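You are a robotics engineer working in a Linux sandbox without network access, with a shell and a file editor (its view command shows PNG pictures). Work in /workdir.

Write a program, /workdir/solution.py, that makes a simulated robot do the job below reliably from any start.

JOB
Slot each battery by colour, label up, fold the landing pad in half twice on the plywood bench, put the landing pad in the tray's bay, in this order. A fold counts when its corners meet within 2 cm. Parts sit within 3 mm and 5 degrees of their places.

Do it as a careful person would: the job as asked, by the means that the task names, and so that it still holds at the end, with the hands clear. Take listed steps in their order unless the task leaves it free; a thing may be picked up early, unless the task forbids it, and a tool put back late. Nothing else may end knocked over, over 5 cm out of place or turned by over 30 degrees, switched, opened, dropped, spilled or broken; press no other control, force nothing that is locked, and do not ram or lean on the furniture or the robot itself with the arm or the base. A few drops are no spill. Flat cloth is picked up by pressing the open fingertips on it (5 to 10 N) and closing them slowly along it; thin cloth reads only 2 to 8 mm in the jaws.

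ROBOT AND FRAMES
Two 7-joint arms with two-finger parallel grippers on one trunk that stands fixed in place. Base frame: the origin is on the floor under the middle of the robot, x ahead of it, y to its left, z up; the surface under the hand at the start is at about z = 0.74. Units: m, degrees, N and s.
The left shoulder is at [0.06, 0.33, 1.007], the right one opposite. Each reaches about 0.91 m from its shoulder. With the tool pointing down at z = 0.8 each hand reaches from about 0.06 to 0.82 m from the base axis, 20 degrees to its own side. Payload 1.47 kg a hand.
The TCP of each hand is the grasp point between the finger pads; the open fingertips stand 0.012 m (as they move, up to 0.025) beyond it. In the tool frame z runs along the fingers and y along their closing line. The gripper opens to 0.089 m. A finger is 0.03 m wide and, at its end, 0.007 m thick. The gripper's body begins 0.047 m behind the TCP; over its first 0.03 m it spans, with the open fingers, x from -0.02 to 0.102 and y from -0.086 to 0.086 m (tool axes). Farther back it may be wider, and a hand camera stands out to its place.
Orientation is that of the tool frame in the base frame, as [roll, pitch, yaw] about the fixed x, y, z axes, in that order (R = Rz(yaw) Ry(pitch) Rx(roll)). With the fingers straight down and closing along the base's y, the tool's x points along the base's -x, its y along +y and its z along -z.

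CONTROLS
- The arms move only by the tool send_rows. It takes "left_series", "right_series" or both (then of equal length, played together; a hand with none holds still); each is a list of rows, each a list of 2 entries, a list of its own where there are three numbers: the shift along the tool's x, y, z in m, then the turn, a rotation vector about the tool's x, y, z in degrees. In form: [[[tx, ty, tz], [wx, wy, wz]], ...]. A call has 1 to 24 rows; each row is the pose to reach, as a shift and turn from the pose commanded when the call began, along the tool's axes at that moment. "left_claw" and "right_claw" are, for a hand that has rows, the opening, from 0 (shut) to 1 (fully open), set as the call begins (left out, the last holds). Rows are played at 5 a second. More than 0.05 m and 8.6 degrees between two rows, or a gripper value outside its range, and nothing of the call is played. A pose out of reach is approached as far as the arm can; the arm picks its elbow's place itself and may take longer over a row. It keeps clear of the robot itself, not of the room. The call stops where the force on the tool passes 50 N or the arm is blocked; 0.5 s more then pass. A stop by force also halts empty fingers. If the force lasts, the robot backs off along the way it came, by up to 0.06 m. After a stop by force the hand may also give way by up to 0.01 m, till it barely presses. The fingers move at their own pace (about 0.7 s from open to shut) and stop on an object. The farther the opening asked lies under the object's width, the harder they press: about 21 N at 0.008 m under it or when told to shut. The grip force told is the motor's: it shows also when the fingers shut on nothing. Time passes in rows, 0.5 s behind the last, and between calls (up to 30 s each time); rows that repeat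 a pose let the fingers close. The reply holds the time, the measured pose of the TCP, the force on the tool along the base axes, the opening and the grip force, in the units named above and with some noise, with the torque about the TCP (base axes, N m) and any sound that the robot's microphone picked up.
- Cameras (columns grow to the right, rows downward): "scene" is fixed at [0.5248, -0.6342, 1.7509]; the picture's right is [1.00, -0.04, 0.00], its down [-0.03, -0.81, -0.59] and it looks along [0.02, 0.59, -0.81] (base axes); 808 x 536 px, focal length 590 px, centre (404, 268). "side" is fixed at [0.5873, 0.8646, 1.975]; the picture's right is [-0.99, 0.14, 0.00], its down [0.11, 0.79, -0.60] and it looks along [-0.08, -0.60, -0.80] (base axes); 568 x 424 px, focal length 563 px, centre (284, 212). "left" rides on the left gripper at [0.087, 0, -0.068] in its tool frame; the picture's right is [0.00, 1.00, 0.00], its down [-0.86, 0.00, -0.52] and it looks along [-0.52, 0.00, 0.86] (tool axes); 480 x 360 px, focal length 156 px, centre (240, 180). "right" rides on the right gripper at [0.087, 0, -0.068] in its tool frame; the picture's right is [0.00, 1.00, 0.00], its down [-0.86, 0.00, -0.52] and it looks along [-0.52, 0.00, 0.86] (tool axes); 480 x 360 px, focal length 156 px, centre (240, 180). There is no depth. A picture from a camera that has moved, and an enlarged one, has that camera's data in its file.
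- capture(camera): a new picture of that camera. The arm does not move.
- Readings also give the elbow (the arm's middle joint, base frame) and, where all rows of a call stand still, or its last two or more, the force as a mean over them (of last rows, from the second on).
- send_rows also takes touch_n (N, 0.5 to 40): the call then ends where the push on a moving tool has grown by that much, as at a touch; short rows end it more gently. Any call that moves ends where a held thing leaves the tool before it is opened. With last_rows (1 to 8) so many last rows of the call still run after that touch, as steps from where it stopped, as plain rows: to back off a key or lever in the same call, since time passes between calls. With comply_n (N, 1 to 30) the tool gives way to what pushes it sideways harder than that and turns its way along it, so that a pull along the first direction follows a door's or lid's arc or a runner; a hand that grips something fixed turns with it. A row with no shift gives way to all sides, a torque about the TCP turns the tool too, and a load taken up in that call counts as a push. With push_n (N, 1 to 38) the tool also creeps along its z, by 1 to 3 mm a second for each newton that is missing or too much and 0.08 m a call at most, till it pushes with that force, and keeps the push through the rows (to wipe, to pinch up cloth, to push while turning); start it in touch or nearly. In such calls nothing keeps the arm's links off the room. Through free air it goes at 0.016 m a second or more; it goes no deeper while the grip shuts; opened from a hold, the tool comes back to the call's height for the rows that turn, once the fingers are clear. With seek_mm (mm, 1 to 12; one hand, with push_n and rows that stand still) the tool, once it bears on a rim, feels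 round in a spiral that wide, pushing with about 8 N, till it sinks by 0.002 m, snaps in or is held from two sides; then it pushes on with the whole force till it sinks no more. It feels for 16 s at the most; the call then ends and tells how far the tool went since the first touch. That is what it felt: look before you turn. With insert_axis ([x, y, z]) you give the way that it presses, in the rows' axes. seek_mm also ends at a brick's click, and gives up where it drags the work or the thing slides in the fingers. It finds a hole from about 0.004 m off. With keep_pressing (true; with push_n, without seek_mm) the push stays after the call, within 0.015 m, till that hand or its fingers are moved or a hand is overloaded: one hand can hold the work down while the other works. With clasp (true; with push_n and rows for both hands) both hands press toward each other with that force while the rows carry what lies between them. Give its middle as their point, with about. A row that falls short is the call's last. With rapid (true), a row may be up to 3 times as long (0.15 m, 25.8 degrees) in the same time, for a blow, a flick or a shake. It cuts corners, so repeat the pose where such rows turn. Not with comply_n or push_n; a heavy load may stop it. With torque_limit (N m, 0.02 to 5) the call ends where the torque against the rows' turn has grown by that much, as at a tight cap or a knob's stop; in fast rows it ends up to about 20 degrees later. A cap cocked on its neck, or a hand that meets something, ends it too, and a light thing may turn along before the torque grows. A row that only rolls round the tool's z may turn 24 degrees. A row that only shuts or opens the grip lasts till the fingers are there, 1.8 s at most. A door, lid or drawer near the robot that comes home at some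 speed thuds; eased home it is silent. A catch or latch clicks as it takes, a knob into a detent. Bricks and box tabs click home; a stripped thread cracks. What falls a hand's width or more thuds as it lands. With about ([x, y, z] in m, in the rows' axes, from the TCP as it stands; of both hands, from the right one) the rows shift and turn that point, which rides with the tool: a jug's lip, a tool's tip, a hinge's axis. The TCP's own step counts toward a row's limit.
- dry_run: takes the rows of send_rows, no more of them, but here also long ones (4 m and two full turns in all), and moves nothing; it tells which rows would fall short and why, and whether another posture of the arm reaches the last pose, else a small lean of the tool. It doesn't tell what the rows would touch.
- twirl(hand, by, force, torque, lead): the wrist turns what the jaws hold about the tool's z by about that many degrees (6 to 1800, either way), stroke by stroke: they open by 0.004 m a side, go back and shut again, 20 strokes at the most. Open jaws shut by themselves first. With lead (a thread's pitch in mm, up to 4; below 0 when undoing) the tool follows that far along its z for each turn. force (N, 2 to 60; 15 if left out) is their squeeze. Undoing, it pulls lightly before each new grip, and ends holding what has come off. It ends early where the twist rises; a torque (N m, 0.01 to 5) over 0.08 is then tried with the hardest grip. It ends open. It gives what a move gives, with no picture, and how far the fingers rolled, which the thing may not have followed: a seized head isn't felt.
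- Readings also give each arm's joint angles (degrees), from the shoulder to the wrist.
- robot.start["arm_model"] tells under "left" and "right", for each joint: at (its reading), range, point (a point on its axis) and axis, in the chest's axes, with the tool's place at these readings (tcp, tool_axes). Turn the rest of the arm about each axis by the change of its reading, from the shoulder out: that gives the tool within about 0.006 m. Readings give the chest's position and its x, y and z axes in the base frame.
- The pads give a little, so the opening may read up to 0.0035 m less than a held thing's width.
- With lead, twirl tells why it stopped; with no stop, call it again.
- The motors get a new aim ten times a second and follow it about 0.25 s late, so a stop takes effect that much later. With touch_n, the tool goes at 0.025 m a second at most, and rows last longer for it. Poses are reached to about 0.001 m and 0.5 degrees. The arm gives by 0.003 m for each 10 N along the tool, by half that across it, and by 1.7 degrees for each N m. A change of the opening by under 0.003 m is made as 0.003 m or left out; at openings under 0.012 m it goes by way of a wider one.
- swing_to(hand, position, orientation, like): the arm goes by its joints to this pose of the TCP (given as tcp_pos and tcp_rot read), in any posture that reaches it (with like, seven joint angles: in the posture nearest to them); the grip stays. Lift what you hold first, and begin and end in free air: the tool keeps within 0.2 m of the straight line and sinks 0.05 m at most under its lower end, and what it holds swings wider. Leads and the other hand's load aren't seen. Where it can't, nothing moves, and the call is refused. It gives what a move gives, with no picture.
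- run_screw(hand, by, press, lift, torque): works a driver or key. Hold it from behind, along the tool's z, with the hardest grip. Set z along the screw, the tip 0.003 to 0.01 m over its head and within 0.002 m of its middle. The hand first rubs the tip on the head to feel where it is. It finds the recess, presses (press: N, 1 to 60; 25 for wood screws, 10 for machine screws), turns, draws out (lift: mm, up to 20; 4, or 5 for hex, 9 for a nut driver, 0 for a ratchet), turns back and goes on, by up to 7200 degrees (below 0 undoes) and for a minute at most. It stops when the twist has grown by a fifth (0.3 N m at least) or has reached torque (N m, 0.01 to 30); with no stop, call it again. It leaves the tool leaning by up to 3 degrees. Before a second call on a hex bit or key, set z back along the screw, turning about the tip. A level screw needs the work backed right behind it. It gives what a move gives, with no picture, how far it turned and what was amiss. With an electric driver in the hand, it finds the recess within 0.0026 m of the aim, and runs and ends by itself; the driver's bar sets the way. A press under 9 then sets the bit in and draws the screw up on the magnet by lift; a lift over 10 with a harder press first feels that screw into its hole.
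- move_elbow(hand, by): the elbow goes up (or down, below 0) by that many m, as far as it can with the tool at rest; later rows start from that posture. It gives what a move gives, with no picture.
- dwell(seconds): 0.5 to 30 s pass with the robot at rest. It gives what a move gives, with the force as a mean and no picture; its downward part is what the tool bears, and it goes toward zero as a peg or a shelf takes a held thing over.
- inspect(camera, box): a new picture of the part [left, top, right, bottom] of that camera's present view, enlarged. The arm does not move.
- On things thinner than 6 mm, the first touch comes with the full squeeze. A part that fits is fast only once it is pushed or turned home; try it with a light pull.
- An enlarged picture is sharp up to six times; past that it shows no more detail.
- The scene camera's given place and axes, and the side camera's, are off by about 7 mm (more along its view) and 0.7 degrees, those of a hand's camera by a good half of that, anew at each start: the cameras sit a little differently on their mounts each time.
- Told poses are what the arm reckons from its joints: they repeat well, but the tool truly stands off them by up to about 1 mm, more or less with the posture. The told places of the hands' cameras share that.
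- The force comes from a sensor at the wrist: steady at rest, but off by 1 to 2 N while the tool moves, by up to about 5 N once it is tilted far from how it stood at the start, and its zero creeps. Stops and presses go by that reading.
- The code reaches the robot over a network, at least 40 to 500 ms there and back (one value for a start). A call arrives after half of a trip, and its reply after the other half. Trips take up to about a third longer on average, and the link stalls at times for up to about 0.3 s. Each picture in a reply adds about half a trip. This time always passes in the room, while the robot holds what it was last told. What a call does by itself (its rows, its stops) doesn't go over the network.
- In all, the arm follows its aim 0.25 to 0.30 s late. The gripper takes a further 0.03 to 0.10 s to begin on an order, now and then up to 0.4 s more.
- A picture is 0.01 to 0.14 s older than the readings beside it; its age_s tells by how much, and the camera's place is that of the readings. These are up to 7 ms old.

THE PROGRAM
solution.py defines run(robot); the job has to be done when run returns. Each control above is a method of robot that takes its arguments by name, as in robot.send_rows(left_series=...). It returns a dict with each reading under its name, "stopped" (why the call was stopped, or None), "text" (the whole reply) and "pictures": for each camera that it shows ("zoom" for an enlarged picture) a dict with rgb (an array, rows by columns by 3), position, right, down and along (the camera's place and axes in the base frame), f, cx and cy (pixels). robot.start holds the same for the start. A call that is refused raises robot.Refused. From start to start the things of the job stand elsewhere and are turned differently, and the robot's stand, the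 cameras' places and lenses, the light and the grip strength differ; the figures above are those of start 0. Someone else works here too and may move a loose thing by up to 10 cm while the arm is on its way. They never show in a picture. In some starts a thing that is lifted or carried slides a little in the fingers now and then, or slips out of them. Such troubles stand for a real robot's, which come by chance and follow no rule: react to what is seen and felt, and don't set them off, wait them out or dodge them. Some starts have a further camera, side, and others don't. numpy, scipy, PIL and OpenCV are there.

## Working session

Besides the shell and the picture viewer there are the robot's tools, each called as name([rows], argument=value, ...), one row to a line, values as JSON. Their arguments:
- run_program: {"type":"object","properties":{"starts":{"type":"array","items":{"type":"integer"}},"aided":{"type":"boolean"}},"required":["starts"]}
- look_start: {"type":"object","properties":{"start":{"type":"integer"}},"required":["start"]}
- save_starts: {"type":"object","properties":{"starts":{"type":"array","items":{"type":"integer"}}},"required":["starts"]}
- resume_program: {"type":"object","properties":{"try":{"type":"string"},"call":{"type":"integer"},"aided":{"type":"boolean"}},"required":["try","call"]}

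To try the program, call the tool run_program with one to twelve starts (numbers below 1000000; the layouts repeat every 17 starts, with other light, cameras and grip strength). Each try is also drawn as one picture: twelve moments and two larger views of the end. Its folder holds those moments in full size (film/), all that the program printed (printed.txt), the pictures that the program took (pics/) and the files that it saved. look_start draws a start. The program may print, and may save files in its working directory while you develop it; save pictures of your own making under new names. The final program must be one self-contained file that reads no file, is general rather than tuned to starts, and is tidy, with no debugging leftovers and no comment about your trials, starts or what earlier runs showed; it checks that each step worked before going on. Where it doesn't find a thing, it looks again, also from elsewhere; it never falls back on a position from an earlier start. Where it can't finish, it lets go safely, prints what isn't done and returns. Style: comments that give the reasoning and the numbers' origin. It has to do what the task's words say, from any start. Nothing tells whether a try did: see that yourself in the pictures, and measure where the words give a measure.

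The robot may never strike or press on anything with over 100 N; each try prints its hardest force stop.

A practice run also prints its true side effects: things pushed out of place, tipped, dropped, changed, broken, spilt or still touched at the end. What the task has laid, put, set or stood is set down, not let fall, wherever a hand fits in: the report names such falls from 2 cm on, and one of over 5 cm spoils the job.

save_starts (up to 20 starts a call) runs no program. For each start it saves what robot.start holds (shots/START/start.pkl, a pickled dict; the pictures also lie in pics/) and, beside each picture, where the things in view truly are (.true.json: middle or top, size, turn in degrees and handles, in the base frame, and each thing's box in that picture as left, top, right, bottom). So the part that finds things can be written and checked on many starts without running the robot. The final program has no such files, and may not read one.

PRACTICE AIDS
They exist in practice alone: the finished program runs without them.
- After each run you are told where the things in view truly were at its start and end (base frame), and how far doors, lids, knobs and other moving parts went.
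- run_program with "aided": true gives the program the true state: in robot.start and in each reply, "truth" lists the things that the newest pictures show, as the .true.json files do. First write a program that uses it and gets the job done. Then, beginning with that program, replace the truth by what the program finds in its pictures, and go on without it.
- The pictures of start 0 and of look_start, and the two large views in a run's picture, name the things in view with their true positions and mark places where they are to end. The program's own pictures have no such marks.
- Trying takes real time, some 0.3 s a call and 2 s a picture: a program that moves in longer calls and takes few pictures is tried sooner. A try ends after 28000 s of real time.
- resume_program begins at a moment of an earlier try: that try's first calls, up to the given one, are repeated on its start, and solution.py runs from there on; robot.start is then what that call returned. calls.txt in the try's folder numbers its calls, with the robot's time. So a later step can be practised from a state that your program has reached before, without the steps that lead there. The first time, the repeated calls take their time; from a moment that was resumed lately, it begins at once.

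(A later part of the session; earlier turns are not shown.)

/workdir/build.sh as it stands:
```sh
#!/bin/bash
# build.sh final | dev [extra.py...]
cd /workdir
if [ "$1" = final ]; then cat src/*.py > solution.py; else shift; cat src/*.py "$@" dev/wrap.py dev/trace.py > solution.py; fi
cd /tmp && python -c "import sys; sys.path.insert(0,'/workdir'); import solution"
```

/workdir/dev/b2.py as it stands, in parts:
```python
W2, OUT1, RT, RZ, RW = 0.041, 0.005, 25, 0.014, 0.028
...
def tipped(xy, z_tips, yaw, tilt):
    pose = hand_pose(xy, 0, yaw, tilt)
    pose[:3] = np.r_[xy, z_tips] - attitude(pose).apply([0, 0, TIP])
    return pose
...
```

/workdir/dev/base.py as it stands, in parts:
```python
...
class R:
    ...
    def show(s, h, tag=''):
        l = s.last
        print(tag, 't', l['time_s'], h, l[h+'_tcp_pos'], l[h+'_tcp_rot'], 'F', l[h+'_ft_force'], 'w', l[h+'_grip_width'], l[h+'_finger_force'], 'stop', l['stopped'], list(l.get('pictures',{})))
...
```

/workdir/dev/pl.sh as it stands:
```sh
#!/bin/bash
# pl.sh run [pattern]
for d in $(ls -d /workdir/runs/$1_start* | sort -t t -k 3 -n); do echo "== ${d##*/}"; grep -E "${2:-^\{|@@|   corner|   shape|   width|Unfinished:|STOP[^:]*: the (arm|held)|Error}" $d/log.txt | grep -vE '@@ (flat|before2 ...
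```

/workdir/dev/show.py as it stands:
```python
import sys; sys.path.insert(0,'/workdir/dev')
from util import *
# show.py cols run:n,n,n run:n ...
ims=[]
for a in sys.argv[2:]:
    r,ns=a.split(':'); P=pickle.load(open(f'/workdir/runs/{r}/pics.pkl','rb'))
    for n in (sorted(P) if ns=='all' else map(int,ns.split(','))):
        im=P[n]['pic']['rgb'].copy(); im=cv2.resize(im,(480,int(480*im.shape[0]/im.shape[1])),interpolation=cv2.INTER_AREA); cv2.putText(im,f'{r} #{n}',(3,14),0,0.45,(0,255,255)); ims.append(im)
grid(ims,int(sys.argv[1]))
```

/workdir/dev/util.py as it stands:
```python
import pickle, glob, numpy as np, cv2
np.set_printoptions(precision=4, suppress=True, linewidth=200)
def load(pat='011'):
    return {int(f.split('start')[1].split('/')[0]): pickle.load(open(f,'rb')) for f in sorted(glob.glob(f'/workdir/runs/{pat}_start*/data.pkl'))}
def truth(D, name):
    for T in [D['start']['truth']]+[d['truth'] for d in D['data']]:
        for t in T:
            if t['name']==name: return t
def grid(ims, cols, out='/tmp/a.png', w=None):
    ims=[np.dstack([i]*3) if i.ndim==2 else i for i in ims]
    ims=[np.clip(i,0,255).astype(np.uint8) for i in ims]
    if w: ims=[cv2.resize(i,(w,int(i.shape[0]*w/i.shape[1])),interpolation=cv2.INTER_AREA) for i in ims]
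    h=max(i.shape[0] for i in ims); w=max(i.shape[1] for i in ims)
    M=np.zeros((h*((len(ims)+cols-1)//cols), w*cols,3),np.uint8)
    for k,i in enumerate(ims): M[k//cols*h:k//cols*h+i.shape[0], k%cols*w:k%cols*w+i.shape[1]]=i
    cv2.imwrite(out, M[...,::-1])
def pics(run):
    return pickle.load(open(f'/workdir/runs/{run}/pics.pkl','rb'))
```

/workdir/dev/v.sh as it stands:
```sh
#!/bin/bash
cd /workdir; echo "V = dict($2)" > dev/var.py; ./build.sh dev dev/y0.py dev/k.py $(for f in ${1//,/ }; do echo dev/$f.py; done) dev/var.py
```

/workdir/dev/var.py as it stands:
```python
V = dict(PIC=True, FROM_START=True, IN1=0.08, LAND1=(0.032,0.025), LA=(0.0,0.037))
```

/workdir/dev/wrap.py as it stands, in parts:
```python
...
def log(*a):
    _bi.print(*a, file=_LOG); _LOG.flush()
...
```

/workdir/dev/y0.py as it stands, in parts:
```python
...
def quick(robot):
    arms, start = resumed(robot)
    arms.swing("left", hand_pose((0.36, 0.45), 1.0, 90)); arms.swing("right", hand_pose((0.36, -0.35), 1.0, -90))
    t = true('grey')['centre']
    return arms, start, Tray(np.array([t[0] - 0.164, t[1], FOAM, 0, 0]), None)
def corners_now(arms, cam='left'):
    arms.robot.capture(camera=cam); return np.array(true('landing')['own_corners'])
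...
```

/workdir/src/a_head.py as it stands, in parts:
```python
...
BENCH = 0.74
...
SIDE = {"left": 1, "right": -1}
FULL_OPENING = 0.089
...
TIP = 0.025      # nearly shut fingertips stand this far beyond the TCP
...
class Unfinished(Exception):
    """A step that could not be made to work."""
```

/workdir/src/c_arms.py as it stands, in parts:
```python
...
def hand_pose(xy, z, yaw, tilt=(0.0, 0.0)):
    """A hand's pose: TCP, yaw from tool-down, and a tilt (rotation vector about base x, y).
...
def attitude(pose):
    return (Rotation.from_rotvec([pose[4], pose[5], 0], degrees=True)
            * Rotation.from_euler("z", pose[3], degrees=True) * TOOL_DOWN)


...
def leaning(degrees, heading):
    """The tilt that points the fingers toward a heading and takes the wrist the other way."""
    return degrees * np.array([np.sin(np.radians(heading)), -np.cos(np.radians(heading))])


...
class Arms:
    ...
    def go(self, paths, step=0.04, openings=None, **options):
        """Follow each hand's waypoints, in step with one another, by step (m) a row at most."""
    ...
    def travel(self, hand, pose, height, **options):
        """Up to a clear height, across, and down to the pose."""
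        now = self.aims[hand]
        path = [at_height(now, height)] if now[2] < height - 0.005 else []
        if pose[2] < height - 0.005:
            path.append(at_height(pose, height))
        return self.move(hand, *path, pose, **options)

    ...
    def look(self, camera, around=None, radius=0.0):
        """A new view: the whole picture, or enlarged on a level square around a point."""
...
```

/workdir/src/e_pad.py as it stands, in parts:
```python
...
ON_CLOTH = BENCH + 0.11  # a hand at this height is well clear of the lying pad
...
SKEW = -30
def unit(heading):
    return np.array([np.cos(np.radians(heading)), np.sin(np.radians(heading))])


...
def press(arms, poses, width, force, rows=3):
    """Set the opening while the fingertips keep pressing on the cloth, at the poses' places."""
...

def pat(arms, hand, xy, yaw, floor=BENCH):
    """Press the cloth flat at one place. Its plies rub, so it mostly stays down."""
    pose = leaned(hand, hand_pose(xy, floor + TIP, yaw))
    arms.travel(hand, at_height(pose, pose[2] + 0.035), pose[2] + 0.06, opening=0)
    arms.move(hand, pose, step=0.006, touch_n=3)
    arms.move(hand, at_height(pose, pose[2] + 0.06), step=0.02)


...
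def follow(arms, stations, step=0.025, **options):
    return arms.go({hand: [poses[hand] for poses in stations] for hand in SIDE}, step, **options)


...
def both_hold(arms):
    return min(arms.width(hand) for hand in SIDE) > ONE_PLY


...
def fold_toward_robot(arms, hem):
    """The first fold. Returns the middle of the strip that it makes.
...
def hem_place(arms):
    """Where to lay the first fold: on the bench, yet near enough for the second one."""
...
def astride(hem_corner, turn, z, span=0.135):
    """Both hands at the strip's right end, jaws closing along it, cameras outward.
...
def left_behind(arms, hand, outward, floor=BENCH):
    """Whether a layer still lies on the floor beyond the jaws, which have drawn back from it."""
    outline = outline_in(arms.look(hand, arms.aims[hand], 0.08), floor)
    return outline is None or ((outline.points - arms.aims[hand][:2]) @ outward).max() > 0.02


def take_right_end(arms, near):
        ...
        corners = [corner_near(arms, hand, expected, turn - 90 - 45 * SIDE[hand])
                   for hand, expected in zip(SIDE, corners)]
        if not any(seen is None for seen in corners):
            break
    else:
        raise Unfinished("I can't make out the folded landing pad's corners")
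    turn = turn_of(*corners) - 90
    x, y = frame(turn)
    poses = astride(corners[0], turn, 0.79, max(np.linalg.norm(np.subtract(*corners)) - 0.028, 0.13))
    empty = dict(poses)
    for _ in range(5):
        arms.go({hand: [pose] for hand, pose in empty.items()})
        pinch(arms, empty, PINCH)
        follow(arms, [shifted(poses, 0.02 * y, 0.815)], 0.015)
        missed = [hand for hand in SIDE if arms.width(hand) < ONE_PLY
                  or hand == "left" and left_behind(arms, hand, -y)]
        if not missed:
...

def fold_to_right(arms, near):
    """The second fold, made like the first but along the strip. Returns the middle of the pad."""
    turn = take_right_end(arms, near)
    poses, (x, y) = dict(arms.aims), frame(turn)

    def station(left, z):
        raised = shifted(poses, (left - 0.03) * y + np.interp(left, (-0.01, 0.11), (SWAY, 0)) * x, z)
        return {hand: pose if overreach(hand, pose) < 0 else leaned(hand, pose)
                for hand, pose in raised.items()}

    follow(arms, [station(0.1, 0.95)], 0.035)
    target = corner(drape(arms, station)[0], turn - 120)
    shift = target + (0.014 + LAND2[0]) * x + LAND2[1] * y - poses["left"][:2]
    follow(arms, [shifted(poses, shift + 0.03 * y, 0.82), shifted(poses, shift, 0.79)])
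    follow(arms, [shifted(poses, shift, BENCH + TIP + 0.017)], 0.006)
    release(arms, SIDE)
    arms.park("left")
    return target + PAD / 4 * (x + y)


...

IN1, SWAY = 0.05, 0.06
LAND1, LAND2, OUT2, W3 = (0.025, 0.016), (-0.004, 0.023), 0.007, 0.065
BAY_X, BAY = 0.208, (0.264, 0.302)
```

run_program(starts=[18,21,22,23,26,27,31,33], aided=true)

```text
start 18: the program ran to its end; ended at 86 s after 72 calls; force stops 0; side effects: none; picture: runs/063_start18/film.png
truly, at the start (base frame, m): green flight pack middle [0.621, -0.187, 0.756], turned -103.0 degrees; pink flight pack middle [0.532, -0.118, 0.756], turned -58.0 degrees; white flight pack middle [0.527, -0.215, 0.756], turned -88.0 degrees; blue flight pack middle [0.633, -0.062, 0.756], turned -109.0 degrees; landing pad middle [0.607, 0.151, 0.741], its own corners [[0.469, 0.335, 0.741], [0.428, 0.01, 0.741], [0.757, -0.026, 0.741], [0.668, 0.167, 0.741]], 88% lying open; plywood bench top [0.625, -0.325, 0.74], turned -90.0 degrees; tray's bay top [0.714, -0.45, 0.744], turned -90.0 degrees; grey field tray middle [0.67, -0.45, 0.758], turned -90.0 degrees
truly, at the end (base frame, m): green flight pack middle [0.621, -0.187, 0.756], turned -103.0 degrees; pink flight pack middle [0.532, -0.118, 0.756], turned -58.0 degrees; white flight pack middle [0.527, -0.215, 0.756], turned -88.0 degrees; blue flight pack middle [0.633, -0.062, 0.756], turned -109.0 degrees; landing pad middle [0.385, -0.025, 0.748], its own corners [[0.299, -0.086, 0.754], [0.281, -0.056, 0.742], [0.276, -0.062, 0.741], [0.303, -0.073, 0.751]], 26% lying open; plywood bench top [0.625, -0.325, 0.74], turned -90.0 degrees; tray's bay top [0.714, -0.45, 0.744], turned -90.0 degrees; grey field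 tray middle [0.67, -0.45, 0.758], turned -90.0 degrees

start 21: the program ran to its end; ended at 135 s after 99 calls; force stops 0; side effects: none; picture: runs/063_start21/film.png
truly, at the start (base frame, m): green flight pack middle [0.646, -0.225, 0.756], turned -112.0 degrees; pink flight pack middle [0.568, -0.121, 0.756], turned -112.0 degrees; white flight pack middle [0.572, -0.218, 0.756], turned -120.0 degrees; blue flight pack middle [0.651, -0.054, 0.756], turned -75.0 degrees; landing pad middle [0.671, 0.148, 0.741], its own corners [[0.517, 0.318, 0.741], [0.507, -0.009, 0.741], [0.837, -0.014, 0.741], [0.73, 0.169, 0.741]], 88% lying open; plywood bench top [0.625, -0.325, 0.74], turned -90.0 degrees; tray's bay top [0.714, -0.45, 0.744], turned -90.0 degrees; grey field tray middle [0.67, -0.45, 0.758], turned -90.0 degrees
truly, at the end (base frame, m): green flight pack middle [0.646, -0.225, 0.756], turned -112.0 degrees; pink flight pack middle [0.568, -0.121, 0.756], turned -112.0 degrees; white flight pack middle [0.572, -0.218, 0.756], turned -120.0 degrees; blue flight pack middle [0.651, -0.054, 0.756], turned -75.0 degrees; landing pad middle [0.401, -0.039, 0.75], its own corners [[0.306, -0.059, 0.784], [0.302, -0.054, 0.741], [0.303, -0.044, 0.743], [0.308, -0.063, 0.789]], 22% lying open; plywood bench top [0.625, -0.325, 0.74], turned -90.0 degrees; tray's bay top [0.714, -0.45, 0.744], turned -90.0 degrees; grey field tray middle [0.67, -0.45, 0.758], turned -90.0 degrees

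start 22: the program ran to its end; ended at 176 s after 99 calls; force stops 0; side effects: none; picture: runs/063_start22/film.png
truly, at the start (base frame, m): green flight pack middle [0.632, -0.166, 0.756], turned -82.0 degrees; pink flight pack middle [0.542, -0.04, 0.756], turned -106.0 degrees; white flight pack middle [0.557, -0.144, 0.756], turned -87.0 degrees; blue flight pack middle [0.64, -0.029, 0.756], turned -72.0 degrees; landing pad middle [0.617, 0.171, 0.741], its own corners [[0.452, 0.332, 0.741], [0.462, 0.005, 0.741], [0.792, 0.02, 0.741], [0.674, 0.196, 0.741]], 89% lying open; plywood bench top [0.625, -0.275, 0.74], turned -90.0 degrees; tray's bay top [0.714, -0.4, 0.744], turned -90.0 degrees; grey field tray middle [0.67, -0.4, 0.758], turned -90.0 degrees
truly, at the end (base frame, m): green flight pack middle [0.632, -0.166, 0.756], turned -82.0 degrees; pink flight pack middle [0.542, -0.04, 0.756], turned -106.0 degrees; white flight pack middle [0.557, -0.144, 0.756], turned -87.0 degrees; blue flight pack middle [0.64, -0.029, 0.756], turned -72.0 degrees; landing pad middle [0.382, -0.022, 0.745], its own corners [[0.274, -0.04, 0.752], [0.276, -0.055, 0.741], [0.272, -0.047, 0.741], [0.273, -0.052, 0.741]], 27% lying open; plywood bench top [0.625, -0.275, 0.74], turned -90.0 degrees; tray's bay top [0.714, -0.4, 0.744], turned -90.0 degrees; grey field tray middle [0.67, -0.4, 0.758], turned -90.0 degrees

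start 23: the program ran to its end; ended at 99 s after 72 calls; force stops 0; side effects: none; picture: runs/063_start23/film.png
truly, at the start (base frame, m): green flight pack middle [0.635, -0.203, 0.756], turned -100.0 degrees; pink flight pack middle [0.571, -0.061, 0.756], turned -113.0 degrees; white flight pack middle [0.563, -0.204, 0.756], turned -72.0 degrees; blue flight pack middle [0.666, -0.069, 0.756], turned -88.0 degrees; landing pad middle [0.719, 0.181, 0.741], its own corners [[0.604, 0.38, 0.741], [0.525, 0.063, 0.741], [0.847, -0.012, 0.741], [0.782, 0.19, 0.741]], 89% lying open; plywood bench top [0.625, -0.325, 0.74], turned -90.0 degrees; tray's bay top [0.714, -0.45, 0.744], turned -90.0 degrees; grey field tray middle [0.67, -0.45, 0.758], turned -90.0 degrees
truly, at the end (base frame, m): green flight pack middle [0.635, -0.203, 0.756], turned -100.0 degrees; pink flight pack middle [0.571, -0.061, 0.756], turned -113.0 degrees; white flight pack middle [0.563, -0.204, 0.756], turned -72.0 degrees; blue flight pack middle [0.666, -0.069, 0.756], turned -88.0 degrees; landing pad middle [0.394, -0.011, 0.747], its own corners [[0.294, -0.096, 0.757], [0.282, -0.065, 0.742], [0.275, -0.075, 0.741], [0.358, 0.144, 0.741]], 35% lying open; plywood bench top [0.625, -0.325, 0.74], turned -90.0 degrees; tray's bay top [0.714, -0.45, 0.744], turned -90.0 degrees; grey field tray middle [0.67, -0.45, 0.758], turned -90.0 degrees

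start 26: the program ran to its end; ended at 218 s after 132 calls; force stops 0; side effects: none; picture: runs/063_start26/film.png
truly, at the start (base frame, m): green flight pack middle [0.628, -0.166, 0.756], turned -98.0 degrees; pink flight pack middle [0.574, -0.06, 0.756], turned -69.0 degrees; white flight pack middle [0.532, -0.152, 0.756], turned -82.0 degrees; blue flight pack middle [0.639, -0.023, 0.756], turned -81.0 degrees; landing pad middle [0.697, 0.206, 0.741], its own corners [[0.58, 0.405, 0.741], [0.503, 0.086, 0.741], [0.825, 0.014, 0.741], [0.759, 0.216, 0.741]], 88% lying open; plywood bench top [0.625, -0.275, 0.74], turned -90.0 degrees; tray's bay top [0.714, -0.4, 0.744], turned -90.0 degrees; grey field tray middle [0.67, -0.4, 0.758], turned -90.0 degrees
truly, at the end (base frame, m): green flight pack middle [0.628, -0.166, 0.756], turned -98.0 degrees; pink flight pack middle [0.574, -0.06, 0.756], turned -69.0 degrees; white flight pack middle [0.532, -0.152, 0.756], turned -82.0 degrees; blue flight pack middle [0.639, -0.023, 0.756], turned -81.0 degrees; landing pad middle [0.415, -0.042, 0.746], its own corners [[0.328, -0.066, 0.768], [0.312, -0.066, 0.742], [0.311, -0.073, 0.741], [0.32, -0.071, 0.772]], 26% lying open; plywood bench top [0.625, -0.275, 0.74], turned -90.0 degrees; tray's bay top [0.714, -0.4, 0.744], turned -90.0 degrees; grey field tray middle [0.67, -0.4, 0.758], turned -90.0 degrees

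start 27: the program ran to its end; ended at 88 s after 72 calls; force stops 0; side effects: none; picture: runs/063_start27/film.png
truly, at the start (base frame, m): green flight pack middle [0.656, -0.137, 0.756], turned -112.0 degrees; pink flight pack middle [0.53, -0.078, 0.756], turned -102.0 degrees; white flight pack middle [0.553, -0.178, 0.756], turned -111.0 degrees; blue flight pack middle [0.66, -0.048, 0.756], turned -76.0 degrees; landing pad middle [0.682, 0.2, 0.741], its own corners [[0.487, 0.322, 0.741], [0.566, 0.004, 0.741], [0.885, 0.089, 0.741], [0.733, 0.237, 0.741]], 89% lying open; plywood bench top [0.625, -0.275, 0.74], turned -90.0 degrees; tray's bay top [0.714, -0.4, 0.744], turned -90.0 degrees; grey field tray middle [0.67, -0.4, 0.758], turned -90.0 degrees
truly, at the end (base frame, m): green flight pack middle [0.656, -0.137, 0.756], turned -112.0 degrees; pink flight pack middle [0.53, -0.078, 0.756], turned -102.0 degrees; white flight pack middle [0.553, -0.178, 0.756], turned -111.0 degrees; blue flight pack middle [0.66, -0.048, 0.756], turned -76.0 degrees; landing pad middle [0.384, -0.027, 0.746], its own corners [[0.285, -0.079, 0.741], [0.281, -0.06, 0.742], [0.275, -0.066, 0.741], [0.285, -0.06, 0.756]], 27% lying open; plywood bench top [0.625, -0.275, 0.74], turned -90.0 degrees; tray's bay top [0.714, -0.4, 0.744], turned -90.0 degrees; grey field tray middle [0.67, -0.4, 0.758], turned -90.0 degrees

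start 31: the program ran to its end; ended at 154 s after 101 calls; force stops 0; side effects: none; picture: runs/063_start31/film.png
truly, at the start (base frame, m): green flight pack middle [0.667, -0.139, 0.756], turned -65.0 degrees; pink flight pack middle [0.577, -0.002, 0.756], turned -84.0 degrees; white flight pack middle [0.567, -0.124, 0.756], turned -118.0 degrees; blue flight pack middle [0.652, -0.018, 0.756], turned -95.0 degrees; landing pad middle [0.6, 0.225, 0.741], its own corners [[0.468, 0.414, 0.741], [0.416, 0.091, 0.741], [0.743, 0.043, 0.741], [0.661, 0.239, 0.741]], 88% lying open; plywood bench top [0.625, -0.275, 0.74], turned -90.0 degrees; tray's bay top [0.714, -0.4, 0.744], turned -90.0 degrees; grey field tray middle [0.67, -0.4, 0.758], turned -90.0 degrees
truly, at the end (base frame, m): green flight pack middle [0.667, -0.139, 0.756], turned -65.0 degrees; pink flight pack middle [0.577, -0.002, 0.756], turned -84.0 degrees; white flight pack middle [0.567, -0.124, 0.756], turned -118.0 degrees; blue flight pack middle [0.652, -0.018, 0.756], turned -95.0 degrees; landing pad middle [0.416, -0.033, 0.747], its own corners [[0.37, -0.009, 0.77], [0.308, -0.051, 0.741], [0.313, -0.034, 0.741], [0.331, -0.094, 0.742]], 24% lying open; plywood bench top [0.625, -0.275, 0.74], turned -90.0 degrees; tray's bay top [0.714, -0.4, 0.744], turned -90.0 degrees; grey field tray middle [0.67, -0.4, 0.758], turned -90.0 degrees

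start 33: the program ran to its end; ended at 87 s after 72 calls; force stops 0; side effects: none; picture: runs/063_start33/film.png
truly, at the start (base frame, m): green flight pack middle [0.624, -0.235, 0.756], turned -59.0 degrees; pink flight pack middle [0.532, -0.066, 0.756], turned -104.0 degrees; white flight pack middle [0.52, -0.178, 0.756], turned -109.0 degrees; blue flight pack middle [0.669, -0.097, 0.756], turned -101.0 degrees; landing pad middle [0.601, 0.171, 0.741], its own corners [[0.435, 0.331, 0.741], [0.447, 0.003, 0.741], [0.777, 0.021, 0.741], [0.658, 0.197, 0.741]], 88% lying open; plywood bench top [0.625, -0.325, 0.74], turned -90.0 degrees; tray's bay top [0.714, -0.45, 0.744], turned -90.0 degrees; grey field tray middle [0.67, -0.45, 0.758], turned -90.0 degrees
truly, at the end (base frame, m): green flight pack middle [0.624, -0.235, 0.756], turned -59.0 degrees; pink flight pack middle [0.532, -0.066, 0.756], turned -104.0 degrees; white flight pack middle [0.52, -0.178, 0.756], turned -109.0 degrees; blue flight pack middle [0.669, -0.097, 0.756], turned -101.0 degrees; landing pad middle [0.383, -0.023, 0.744], its own corners [[0.276, -0.061, 0.749], [0.275, -0.052, 0.741], [0.276, -0.056, 0.741], [0.277, -0.051, 0.754]], 27% lying open; plywood bench top [0.625, -0.325, 0.74], turned -90.0 degrees; tray's bay top [0.714, -0.45, 0.744], turned -90.0 degrees; grey field tray middle [0.67, -0.45, 0.758], turned -90.0 degrees
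```

```bash
cd /workdir && W=140 dev/pl.sh 063 '@@ (fold|scoop|taken|rele)|Error|   corners|Unfinished:'
```

```text
== 063_start18
   corners 325 -31.8 err [-1. -3.] [3. 1.] z 0.741 0.741
@@ fold_toward_robot C1-C2 [2,10,1] C0-C3 [6,0,1] C3-C2 [18,335,0] C2 [275,-62,741] pairs 11 6 open 0.5
@@ scoop 2.0:0.0 2.0:-0.2 1.9:-0.1 1.8:0.1 1.9:-0.2 1.8:-0.3 1.6:0.1 1.7:0.5 2.0:-0.6 w [0.0023]
@@ taken C1-C2 [3,10,1] C0-C3 [3,5,-3] C3-C2 [24,272,69] C2 [275,-61,741] pairs 10 7 open 0.45
@@ released C1 [1,8,1] C0 [32,-9,13] C3 [29,4,10] C2 [276,-62,741] MAX 37 open 0.26 top 0.776
== 063_start21
   corners 331 -23.0 err [-1. -3.] [5. 1.] z 0.741 0.741
   corners 323 -32.3 err [-76.  57.] [-114.   78.] z 0.819 0.836
@@ fold_toward_robot C1-C2 [-10,-1,-1] C0-C3 [-5,1,-1] C3-C2 [10,326,0] C2 [310,-62,742] pairs 10 6 open 0.47
@@ scoop 2.0:-0.2 1.9:-0.3 1.7:-0.1 1.6:0.2 1.7:0.2 1.9:-0.2 1.8:0.5 2.1:-0.2 2.0:-0.0 w [0.0039]
@@ taken C1-C2 [-9,-3,-1] C0-C3 [12,6,-4] C3-C2 [12,298,45] C2 [310,-59,742] pairs 9 14 open 0.42
@@ released C1 [4,-9,-2] C0 [10,-11,41] C3 [14,-14,46] C2 [303,-44,743] MAX 50 open 0.22 top 0.789
== 063_start22
   corners 329 -22.8 err [-2. -1.] [2. 2.] z 0.741 0.741
   corners 328 -30.2 err [-80.  91.] [-123.   22.] z 0.829 0.838
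@@ fold_toward_robot C1-C2 [8,-8,0] C0-C3 [1,3,-2] C3-C2 [11,321,2] C2 [273,-44,741] pairs 11 3 open 0.5
@@ scoop 2.0:-0.1 2.0:-0.3 1.8:-0.2 1.6:-0.3 1.4:0.2 1.6:0.1 1.7:-0.2 1.6:0.3 1.7:0.0 w [0.004]
@@ taken C1-C2 [8,-8,0] C0-C3 [0,20,-28] C3-C2 [28,284,75] C2 [273,-44,741] pairs 11 34 open 0.45
@@ released C1 [7,-5,0] C0 [-2,7,11] C3 [3,-4,0] C2 [272,-47,741] MAX 19 open 0.27 top 0.773
== 063_start23
   corners 329 -29.5 err [-1. -2.] [3. 2.] z 0.741 0.741
@@ fold_toward_robot C1-C2 [2,11,1] C0-C3 [8,-1,1] C3-C2 [7,338,0] C2 [275,-75,741] pairs 11 8 open 0.51
@@ scoop 2.0:-0.2 1.9:-0.1 1.8:0.1 1.9:-0.0 1.9:-0.1 1.8:-0.0 1.8:-0.0 1.8:0.6 2.1:-0.5 w [0.0037]
@@ taken C1-C2 [1,12,1] C0-C3 [-4,-36,62] C3-C2 [23,330,0] C2 [275,-75,741] pairs 12 72 open 0.49
@@ released C1-C2 [1,12,1] C0-C3 [65,-240,16] C3-C2 [-38,231,0] C2 [275,-75,741] pairs 12 249 open 0.35
== 063_start26
   corners 331 -23.5 err [ 2. -2.] [6. 3.] z 0.741 0.741
   corners 319 -31.7 err [-85.  72.] [-116.   13.] z 0.814 0.821
   corners 321 -32.2 err [-1.  0.] [5. 2.] z 0.746 0.741
@@ fold_toward_robot C1-C2 [9,10,4] C0-C3 [24,-28,-7] C3-C2 [20,329,7] C2 [311,-72,741] pairs 14 37 open 0.48
@@ scoop 2.0:-0.5 1.7:-0.5 1.4:0.2 1.5:0.3 1.7:-0.0 1.7:-0.2 1.5:0.3 1.7:-0.0 1.7:0.3 w [0.0044]
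@@ taken C1-C2 [9,10,3] C0-C3 [8,-28,-9] C3-C2 [42,312,57] C2 [311,-72,741] pairs 14 30 open 0.43
@@ released C1 [-3,7,1] C0 [11,15,27] C3 [7,6,31] C2 [311,-73,741] MAX 33 open 0.26 top 0.773
== 063_start27
   corners 326 -30.1 err [-3. -3.] [4. 2.] z 0.741 0.741
@@ fold_toward_robot C1-C2 [9,24,0] C0-C3 [7,0,1] C3-C2 [13,335,0] C2 [275,-66,741] pairs 26 7 open 0.5
@@ scoop 2.0:-0.2 1.9:-0.4 1.6:-0.2 1.5:0.0 1.5:0.0 1.6:0.2 1.7:-0.2 1.5:0.1 1.6:0.5 w [0.0024]
@@ taken C1-C2 [1,10,1] C0-C3 [-5,-44,53] C3-C2 [37,301,33] C2 [275,-66,741] pairs 10 69 open 0.46
@@ released C1 [2,8,1] C0 [15,-6,0] C3 [6,10,15] C2 [275,-66,741] MAX 24 open 0.27 top 0.774
== 063_start31
   corners 319 -31.1 err [-1. -4.] [5. 0.] z 0.741 0.741
   corners 323 -30.7 err [-91.  66.] [-81.  56.] z 0.822 0.832
@@ fold_toward_robot C1-C2 [-4,-8,-17] C0-C3 [-14,-1,0] C3-C2 [18,321,-17] C2 [313,-50,758] pairs 19 14 open 0.46
@@ scoop 2.0:-0.4 1.7:-0.4 1.5:-0.1 1.5:-0.3 1.3:0.7 1.7:-0.3 1.6:-0.1 1.5:0.7 2.0:-0.3 w [0.0088,0.0024]
@@ taken C1-C2 [-3,-9,-17] C0-C3 [20,15,-55] C3-C2 [33,286,38] C2 [313,-49,758] pairs 19 60 open 0.4
@@ released C1 [4,-17,0] C0 [37,50,29] C3 [46,-43,1] C2 [313,-34,741] MAX 98 open 0.24 top 0.778
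== 063_start33
   corners 324 -29.6 err [-1. -2.] [5. 1.] z 0.741 0.741
@@ fold_toward_robot C1-C2 [-4,3,0] C0-C3 [1,0,1] C3-C2 [-1,332,0] C2 [276,-56,741] pairs 5 2 open 0.5
@@ scoop 2.0:-0.3 1.8:-0.9 1.3:-0.2 1.2:0.4 1.4:0.1 1.5:-0.2 1.4:-0.1 1.3:-0.3 1.1:-0.1 w [0.0046]
@@ taken C1-C2 [-3,4,0] C0-C3 [-1,-10,17] C3-C2 [12,309,53] C2 [276,-56,741] pairs 5 20 open 0.45
@@ released C1 [-3,3,0] C0 [2,-4,8] C3 [-2,5,13] C2 [276,-56,741] MAX 14 open 0.27 top 0.762
```

```bash
cd /workdir && cat > dev/zz.sh <<'EOF'
#!/bin/bash
# zz.sh run cols regex starts...: enlarged pictures of several starts
cd /workdir; r=$1; c=$2; re=$3; shift 3; a=""
for s in "$@"; do d=${r}_start$s; a="$a $d:$(grep inspect runs/$d/log.txt | grep -E "$re" | sed -E 's/#([0-9]+).*/\1/' | paste -sd,)"; done
python dev/show.py $c $a
EOF
chmod +x dev/zz.sh; dev/zz.sh 063 4 'jaws|side_view' 18 22 23 27
```

```text
(no output)
```

View /tmp/a.png

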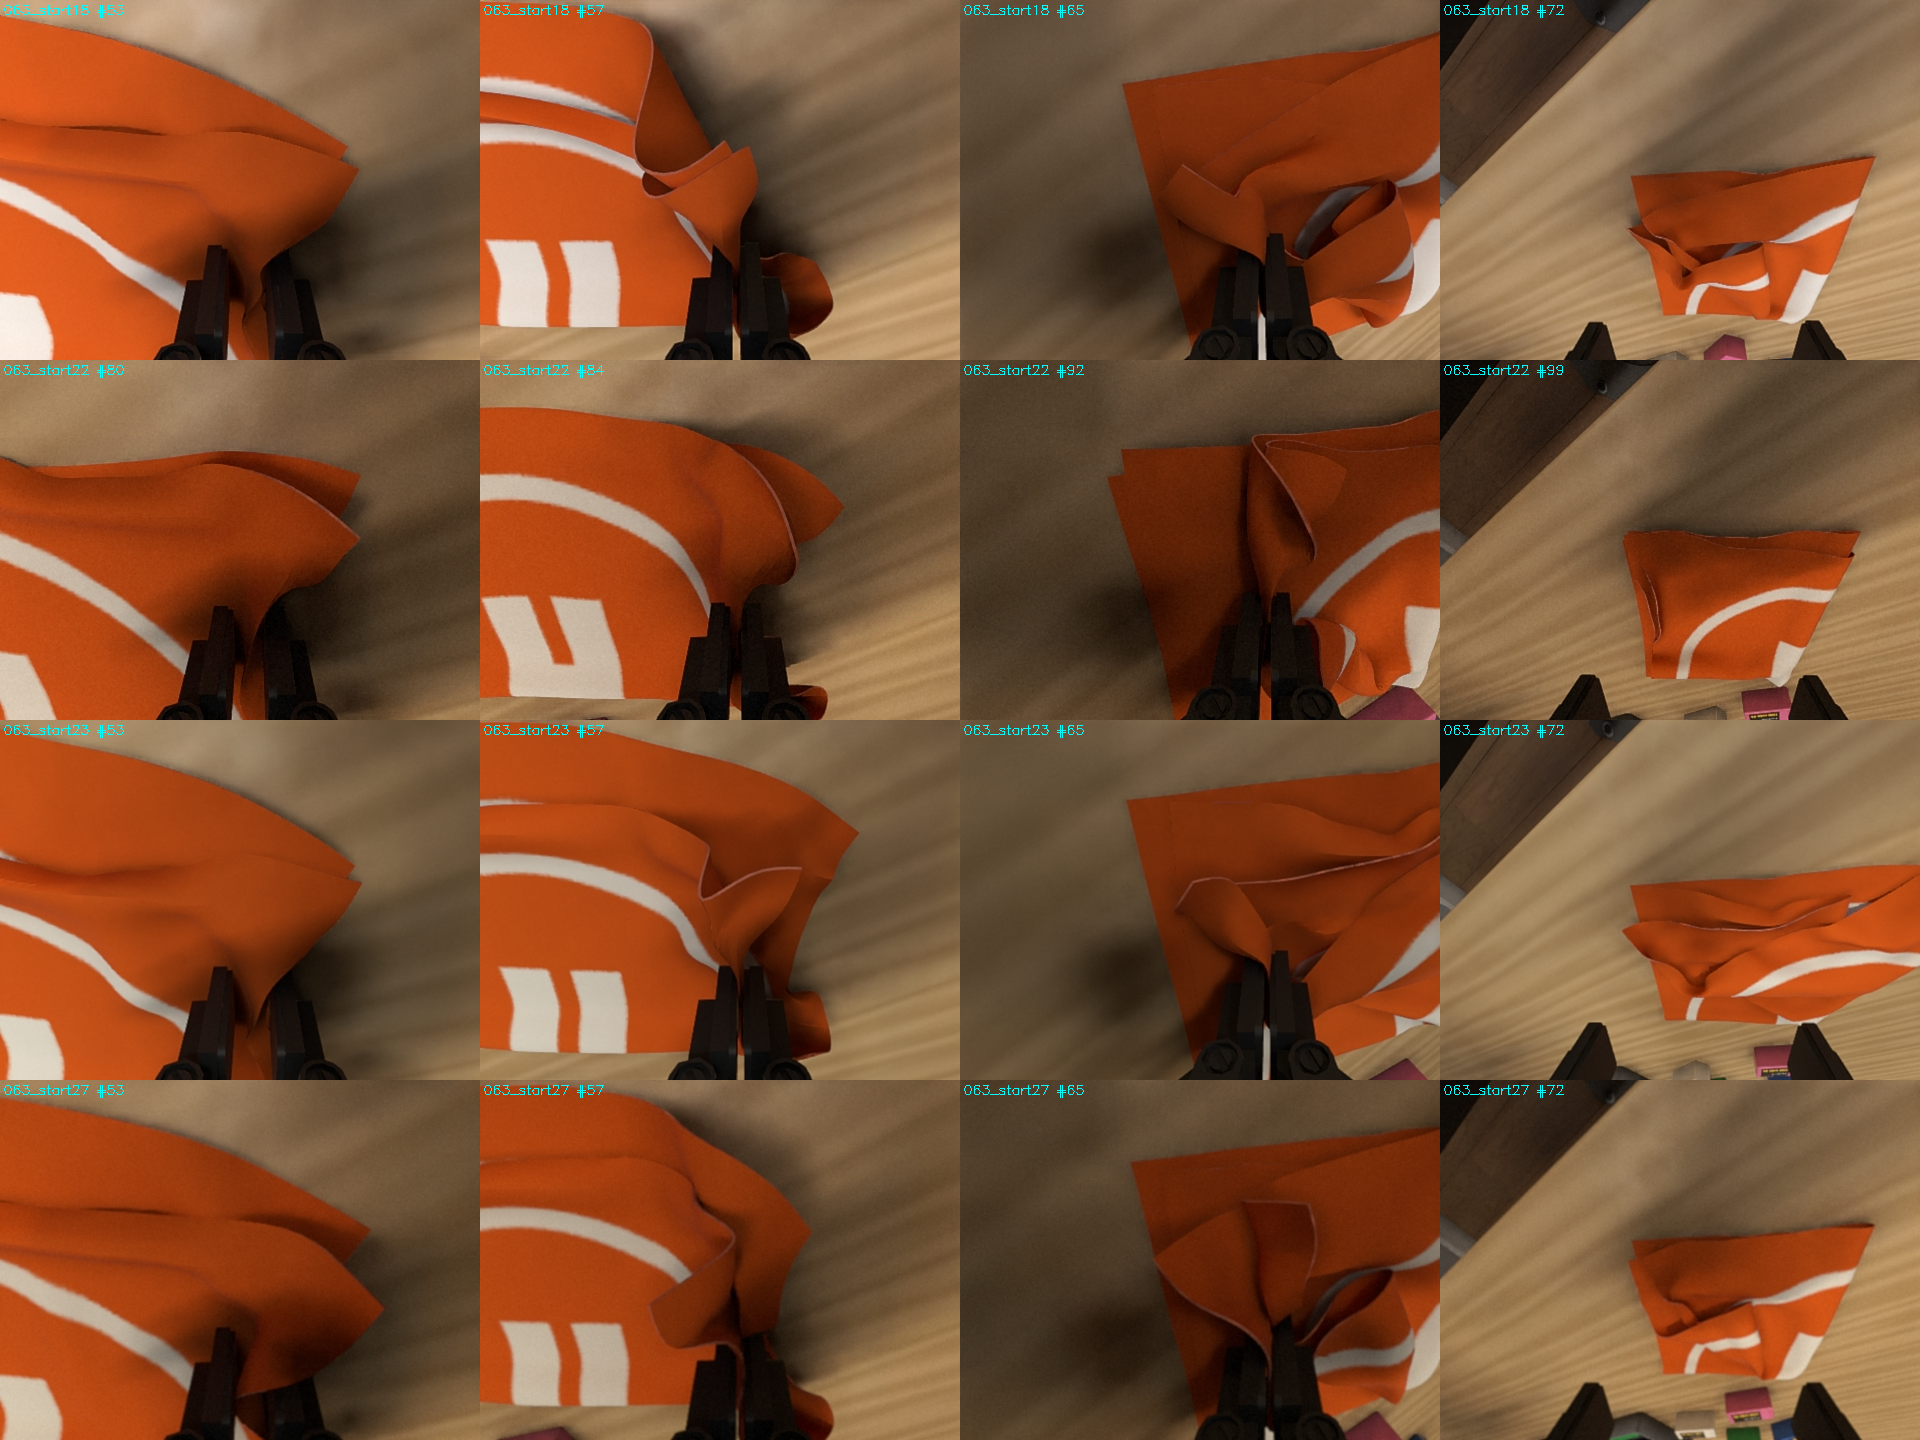

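```bash
cd /workdir && cp src/e_pad.py dev/e_pad_v2.txt && python - <<'EOF'
s=open('src/e_pad.py').read()
s=s.replace('''def pat(arms, hand''','''def tipped(xy, z, yaw, tilt=(0.0, 0.0)):
    """The pose that has the middle between the fingertips at this place."""
    pose = hand_pose(xy, z, yaw, tilt)
    pose[:3] -= attitude(pose).apply([0, 0, TIP])
    return pose


def load_share(arms, hand, inward):
    """Which fingertip bears the push, from the wrist's torque: -1 the outer, 1 the inner one."""
    force, torque = (np.array(arms.reply[hand + name]) for name in ("_ft_force", "_wrist_torque"))
    inward = np.r_[inward, 0]
    lever = -(np.cross([0, 0, 1], inward) @ torque + TIP * force @ inward) / max(force[2], 3)
    return np.clip(lever / (arms.width(hand) / 2 + 0.0035), -1, 1)


def scoop(arms, edges, heading, yaws, opening, floor=BENCH):
    """Pinch all the layers at points of an edge, from which the cloth lies toward a heading.

    The inner finger pins the layers while the outer one pushes their edges along the floor till
    they rise in a fold. Both must bear on something, so the hand leans till they share the load.
    """
    inward, drops = unit(heading), dict.fromkeys(edges, 0.0018)

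    def poses(width, z=floor):
        return {hand: tipped(edge + (opening - OUT1 - width / 2) * inward, z, yaws[hand],
                             leaning(np.degrees(drops[hand] / (max(width, 0.014) + 0.007)), heading))
                for hand, edge in edges.items()}

    arms.go({hand: [pose] for hand, pose in poses(opening, floor + 0.025).items()},
            openings=dict.fromkeys(edges, opening))
    arms.go({hand: [pose] for hand, pose in poses(opening, floor + 0.005).items()}, step=0.02)
    for width in np.r_[opening, opening, np.linspace(opening, 0.014, 7)]:
        press(arms, poses(width), width, 10, rows=2)
        for hand in edges:
            drops[hand] += 0.0006 * load_share(arms, hand, inward)
    # With little push, cloth that still lies flat between the jaws slides away under them.
    shut = poses(0.004)
    for _ in range(4):
        press(arms, shut, 0, 3)
        shut = {hand: pose for hand, pose in shut.items() if arms.width(hand) > 0.0075}
        if not shut:
            break
        press(arms, shut, 0.014, 3, rows=2)


def pat(arms, hand''')
a=s.index('    poses = astride(corners[0], turn, 0.79, max('); b=s.index('def fold_to_right')
s=s[:a]+'''    span = max(np.linalg.norm(np.subtract(*corners)) - 0.014 - IN2, 0.13)
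    edges = {"left": corners[0] + IN2 * x, "right": corners[0] + (IN2 + span) * x}
    yaws = {"left": turn, "right": turn - 180}
    scoop(arms, edges, turn + 90, yaws, W2)
    follow(arms, [{hand: hand_pose(edges[hand] + 0.05 * y, 0.815, yaws[hand]) for hand in SIDE}], 0.015)
    if not both_hold(arms) or left_behind(arms, "left", -y):
        raise Unfinished("I can't get hold of both layers of the landing pad")
    return turn


'''+s[b:]
s=s.replace("(left - 0.03) * y + np.interp","(left - 0.045) * y + np.interp")
s=s.replace("(0.014 + LAND2[0])","(IN2 + LAND2[0])")
s=s.replace("IN1, SWAY = 0.05, 0.06","IN1, SWAY, IN2, W2, OUT1 = 0.05, 0.0, 0.013, 0.041, 0.005")
s=s.replace("LAND1, LAND2, OUT2, W3 = (0.025, 0.016)","LAND1, LAND2, OUT2, W3 = (0.036, 0.029)")
open('src/e_pad.py','w').write(s)
EOF
cat >> dev/y0.py <<'EOF'
_scoop = scoop
def scoop(arms, edges, *a, **k):
    _scoop(arms, edges, *a, **k); log('   width', *[arms.width(h) for h in edges]); jaws(arms, list(edges)[0])
def jaws(arms, hand='left', r=0.04):
    p = arms.pose(hand)
    arms.look(hand, p[:3] + attitude(p).apply([0.015, 0, 0.018]), r)
EOF
cat > dev/z2.py <<'EOF'
def DEV(robot):
    globals().update(V)
    arms, start, tray = quick(robot)
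    near = fold_to_right(arms, fold_toward_robot(arms, hem_place(arms)))
    arms.travel('right', hand_pose(near + 0.25 * unit(SKEW), 0.9, -180), ON_CLOTH)
    c = corners_now(arms)[:, :2].mean(axis=0)
    arms.travel('left', hand_pose(c + 0.02 * unit(SKEW + 45), 0.83, SKEW, leaning(20, SKEW)), 0.88, opening=FULL_OPENING)
    arms.look('left', np.r_[c + 0.03 * unit(SKEW + 45), 0.748], 0.06)
EOF
dev/v.sh z2 ""
```

```text
(no output)
```

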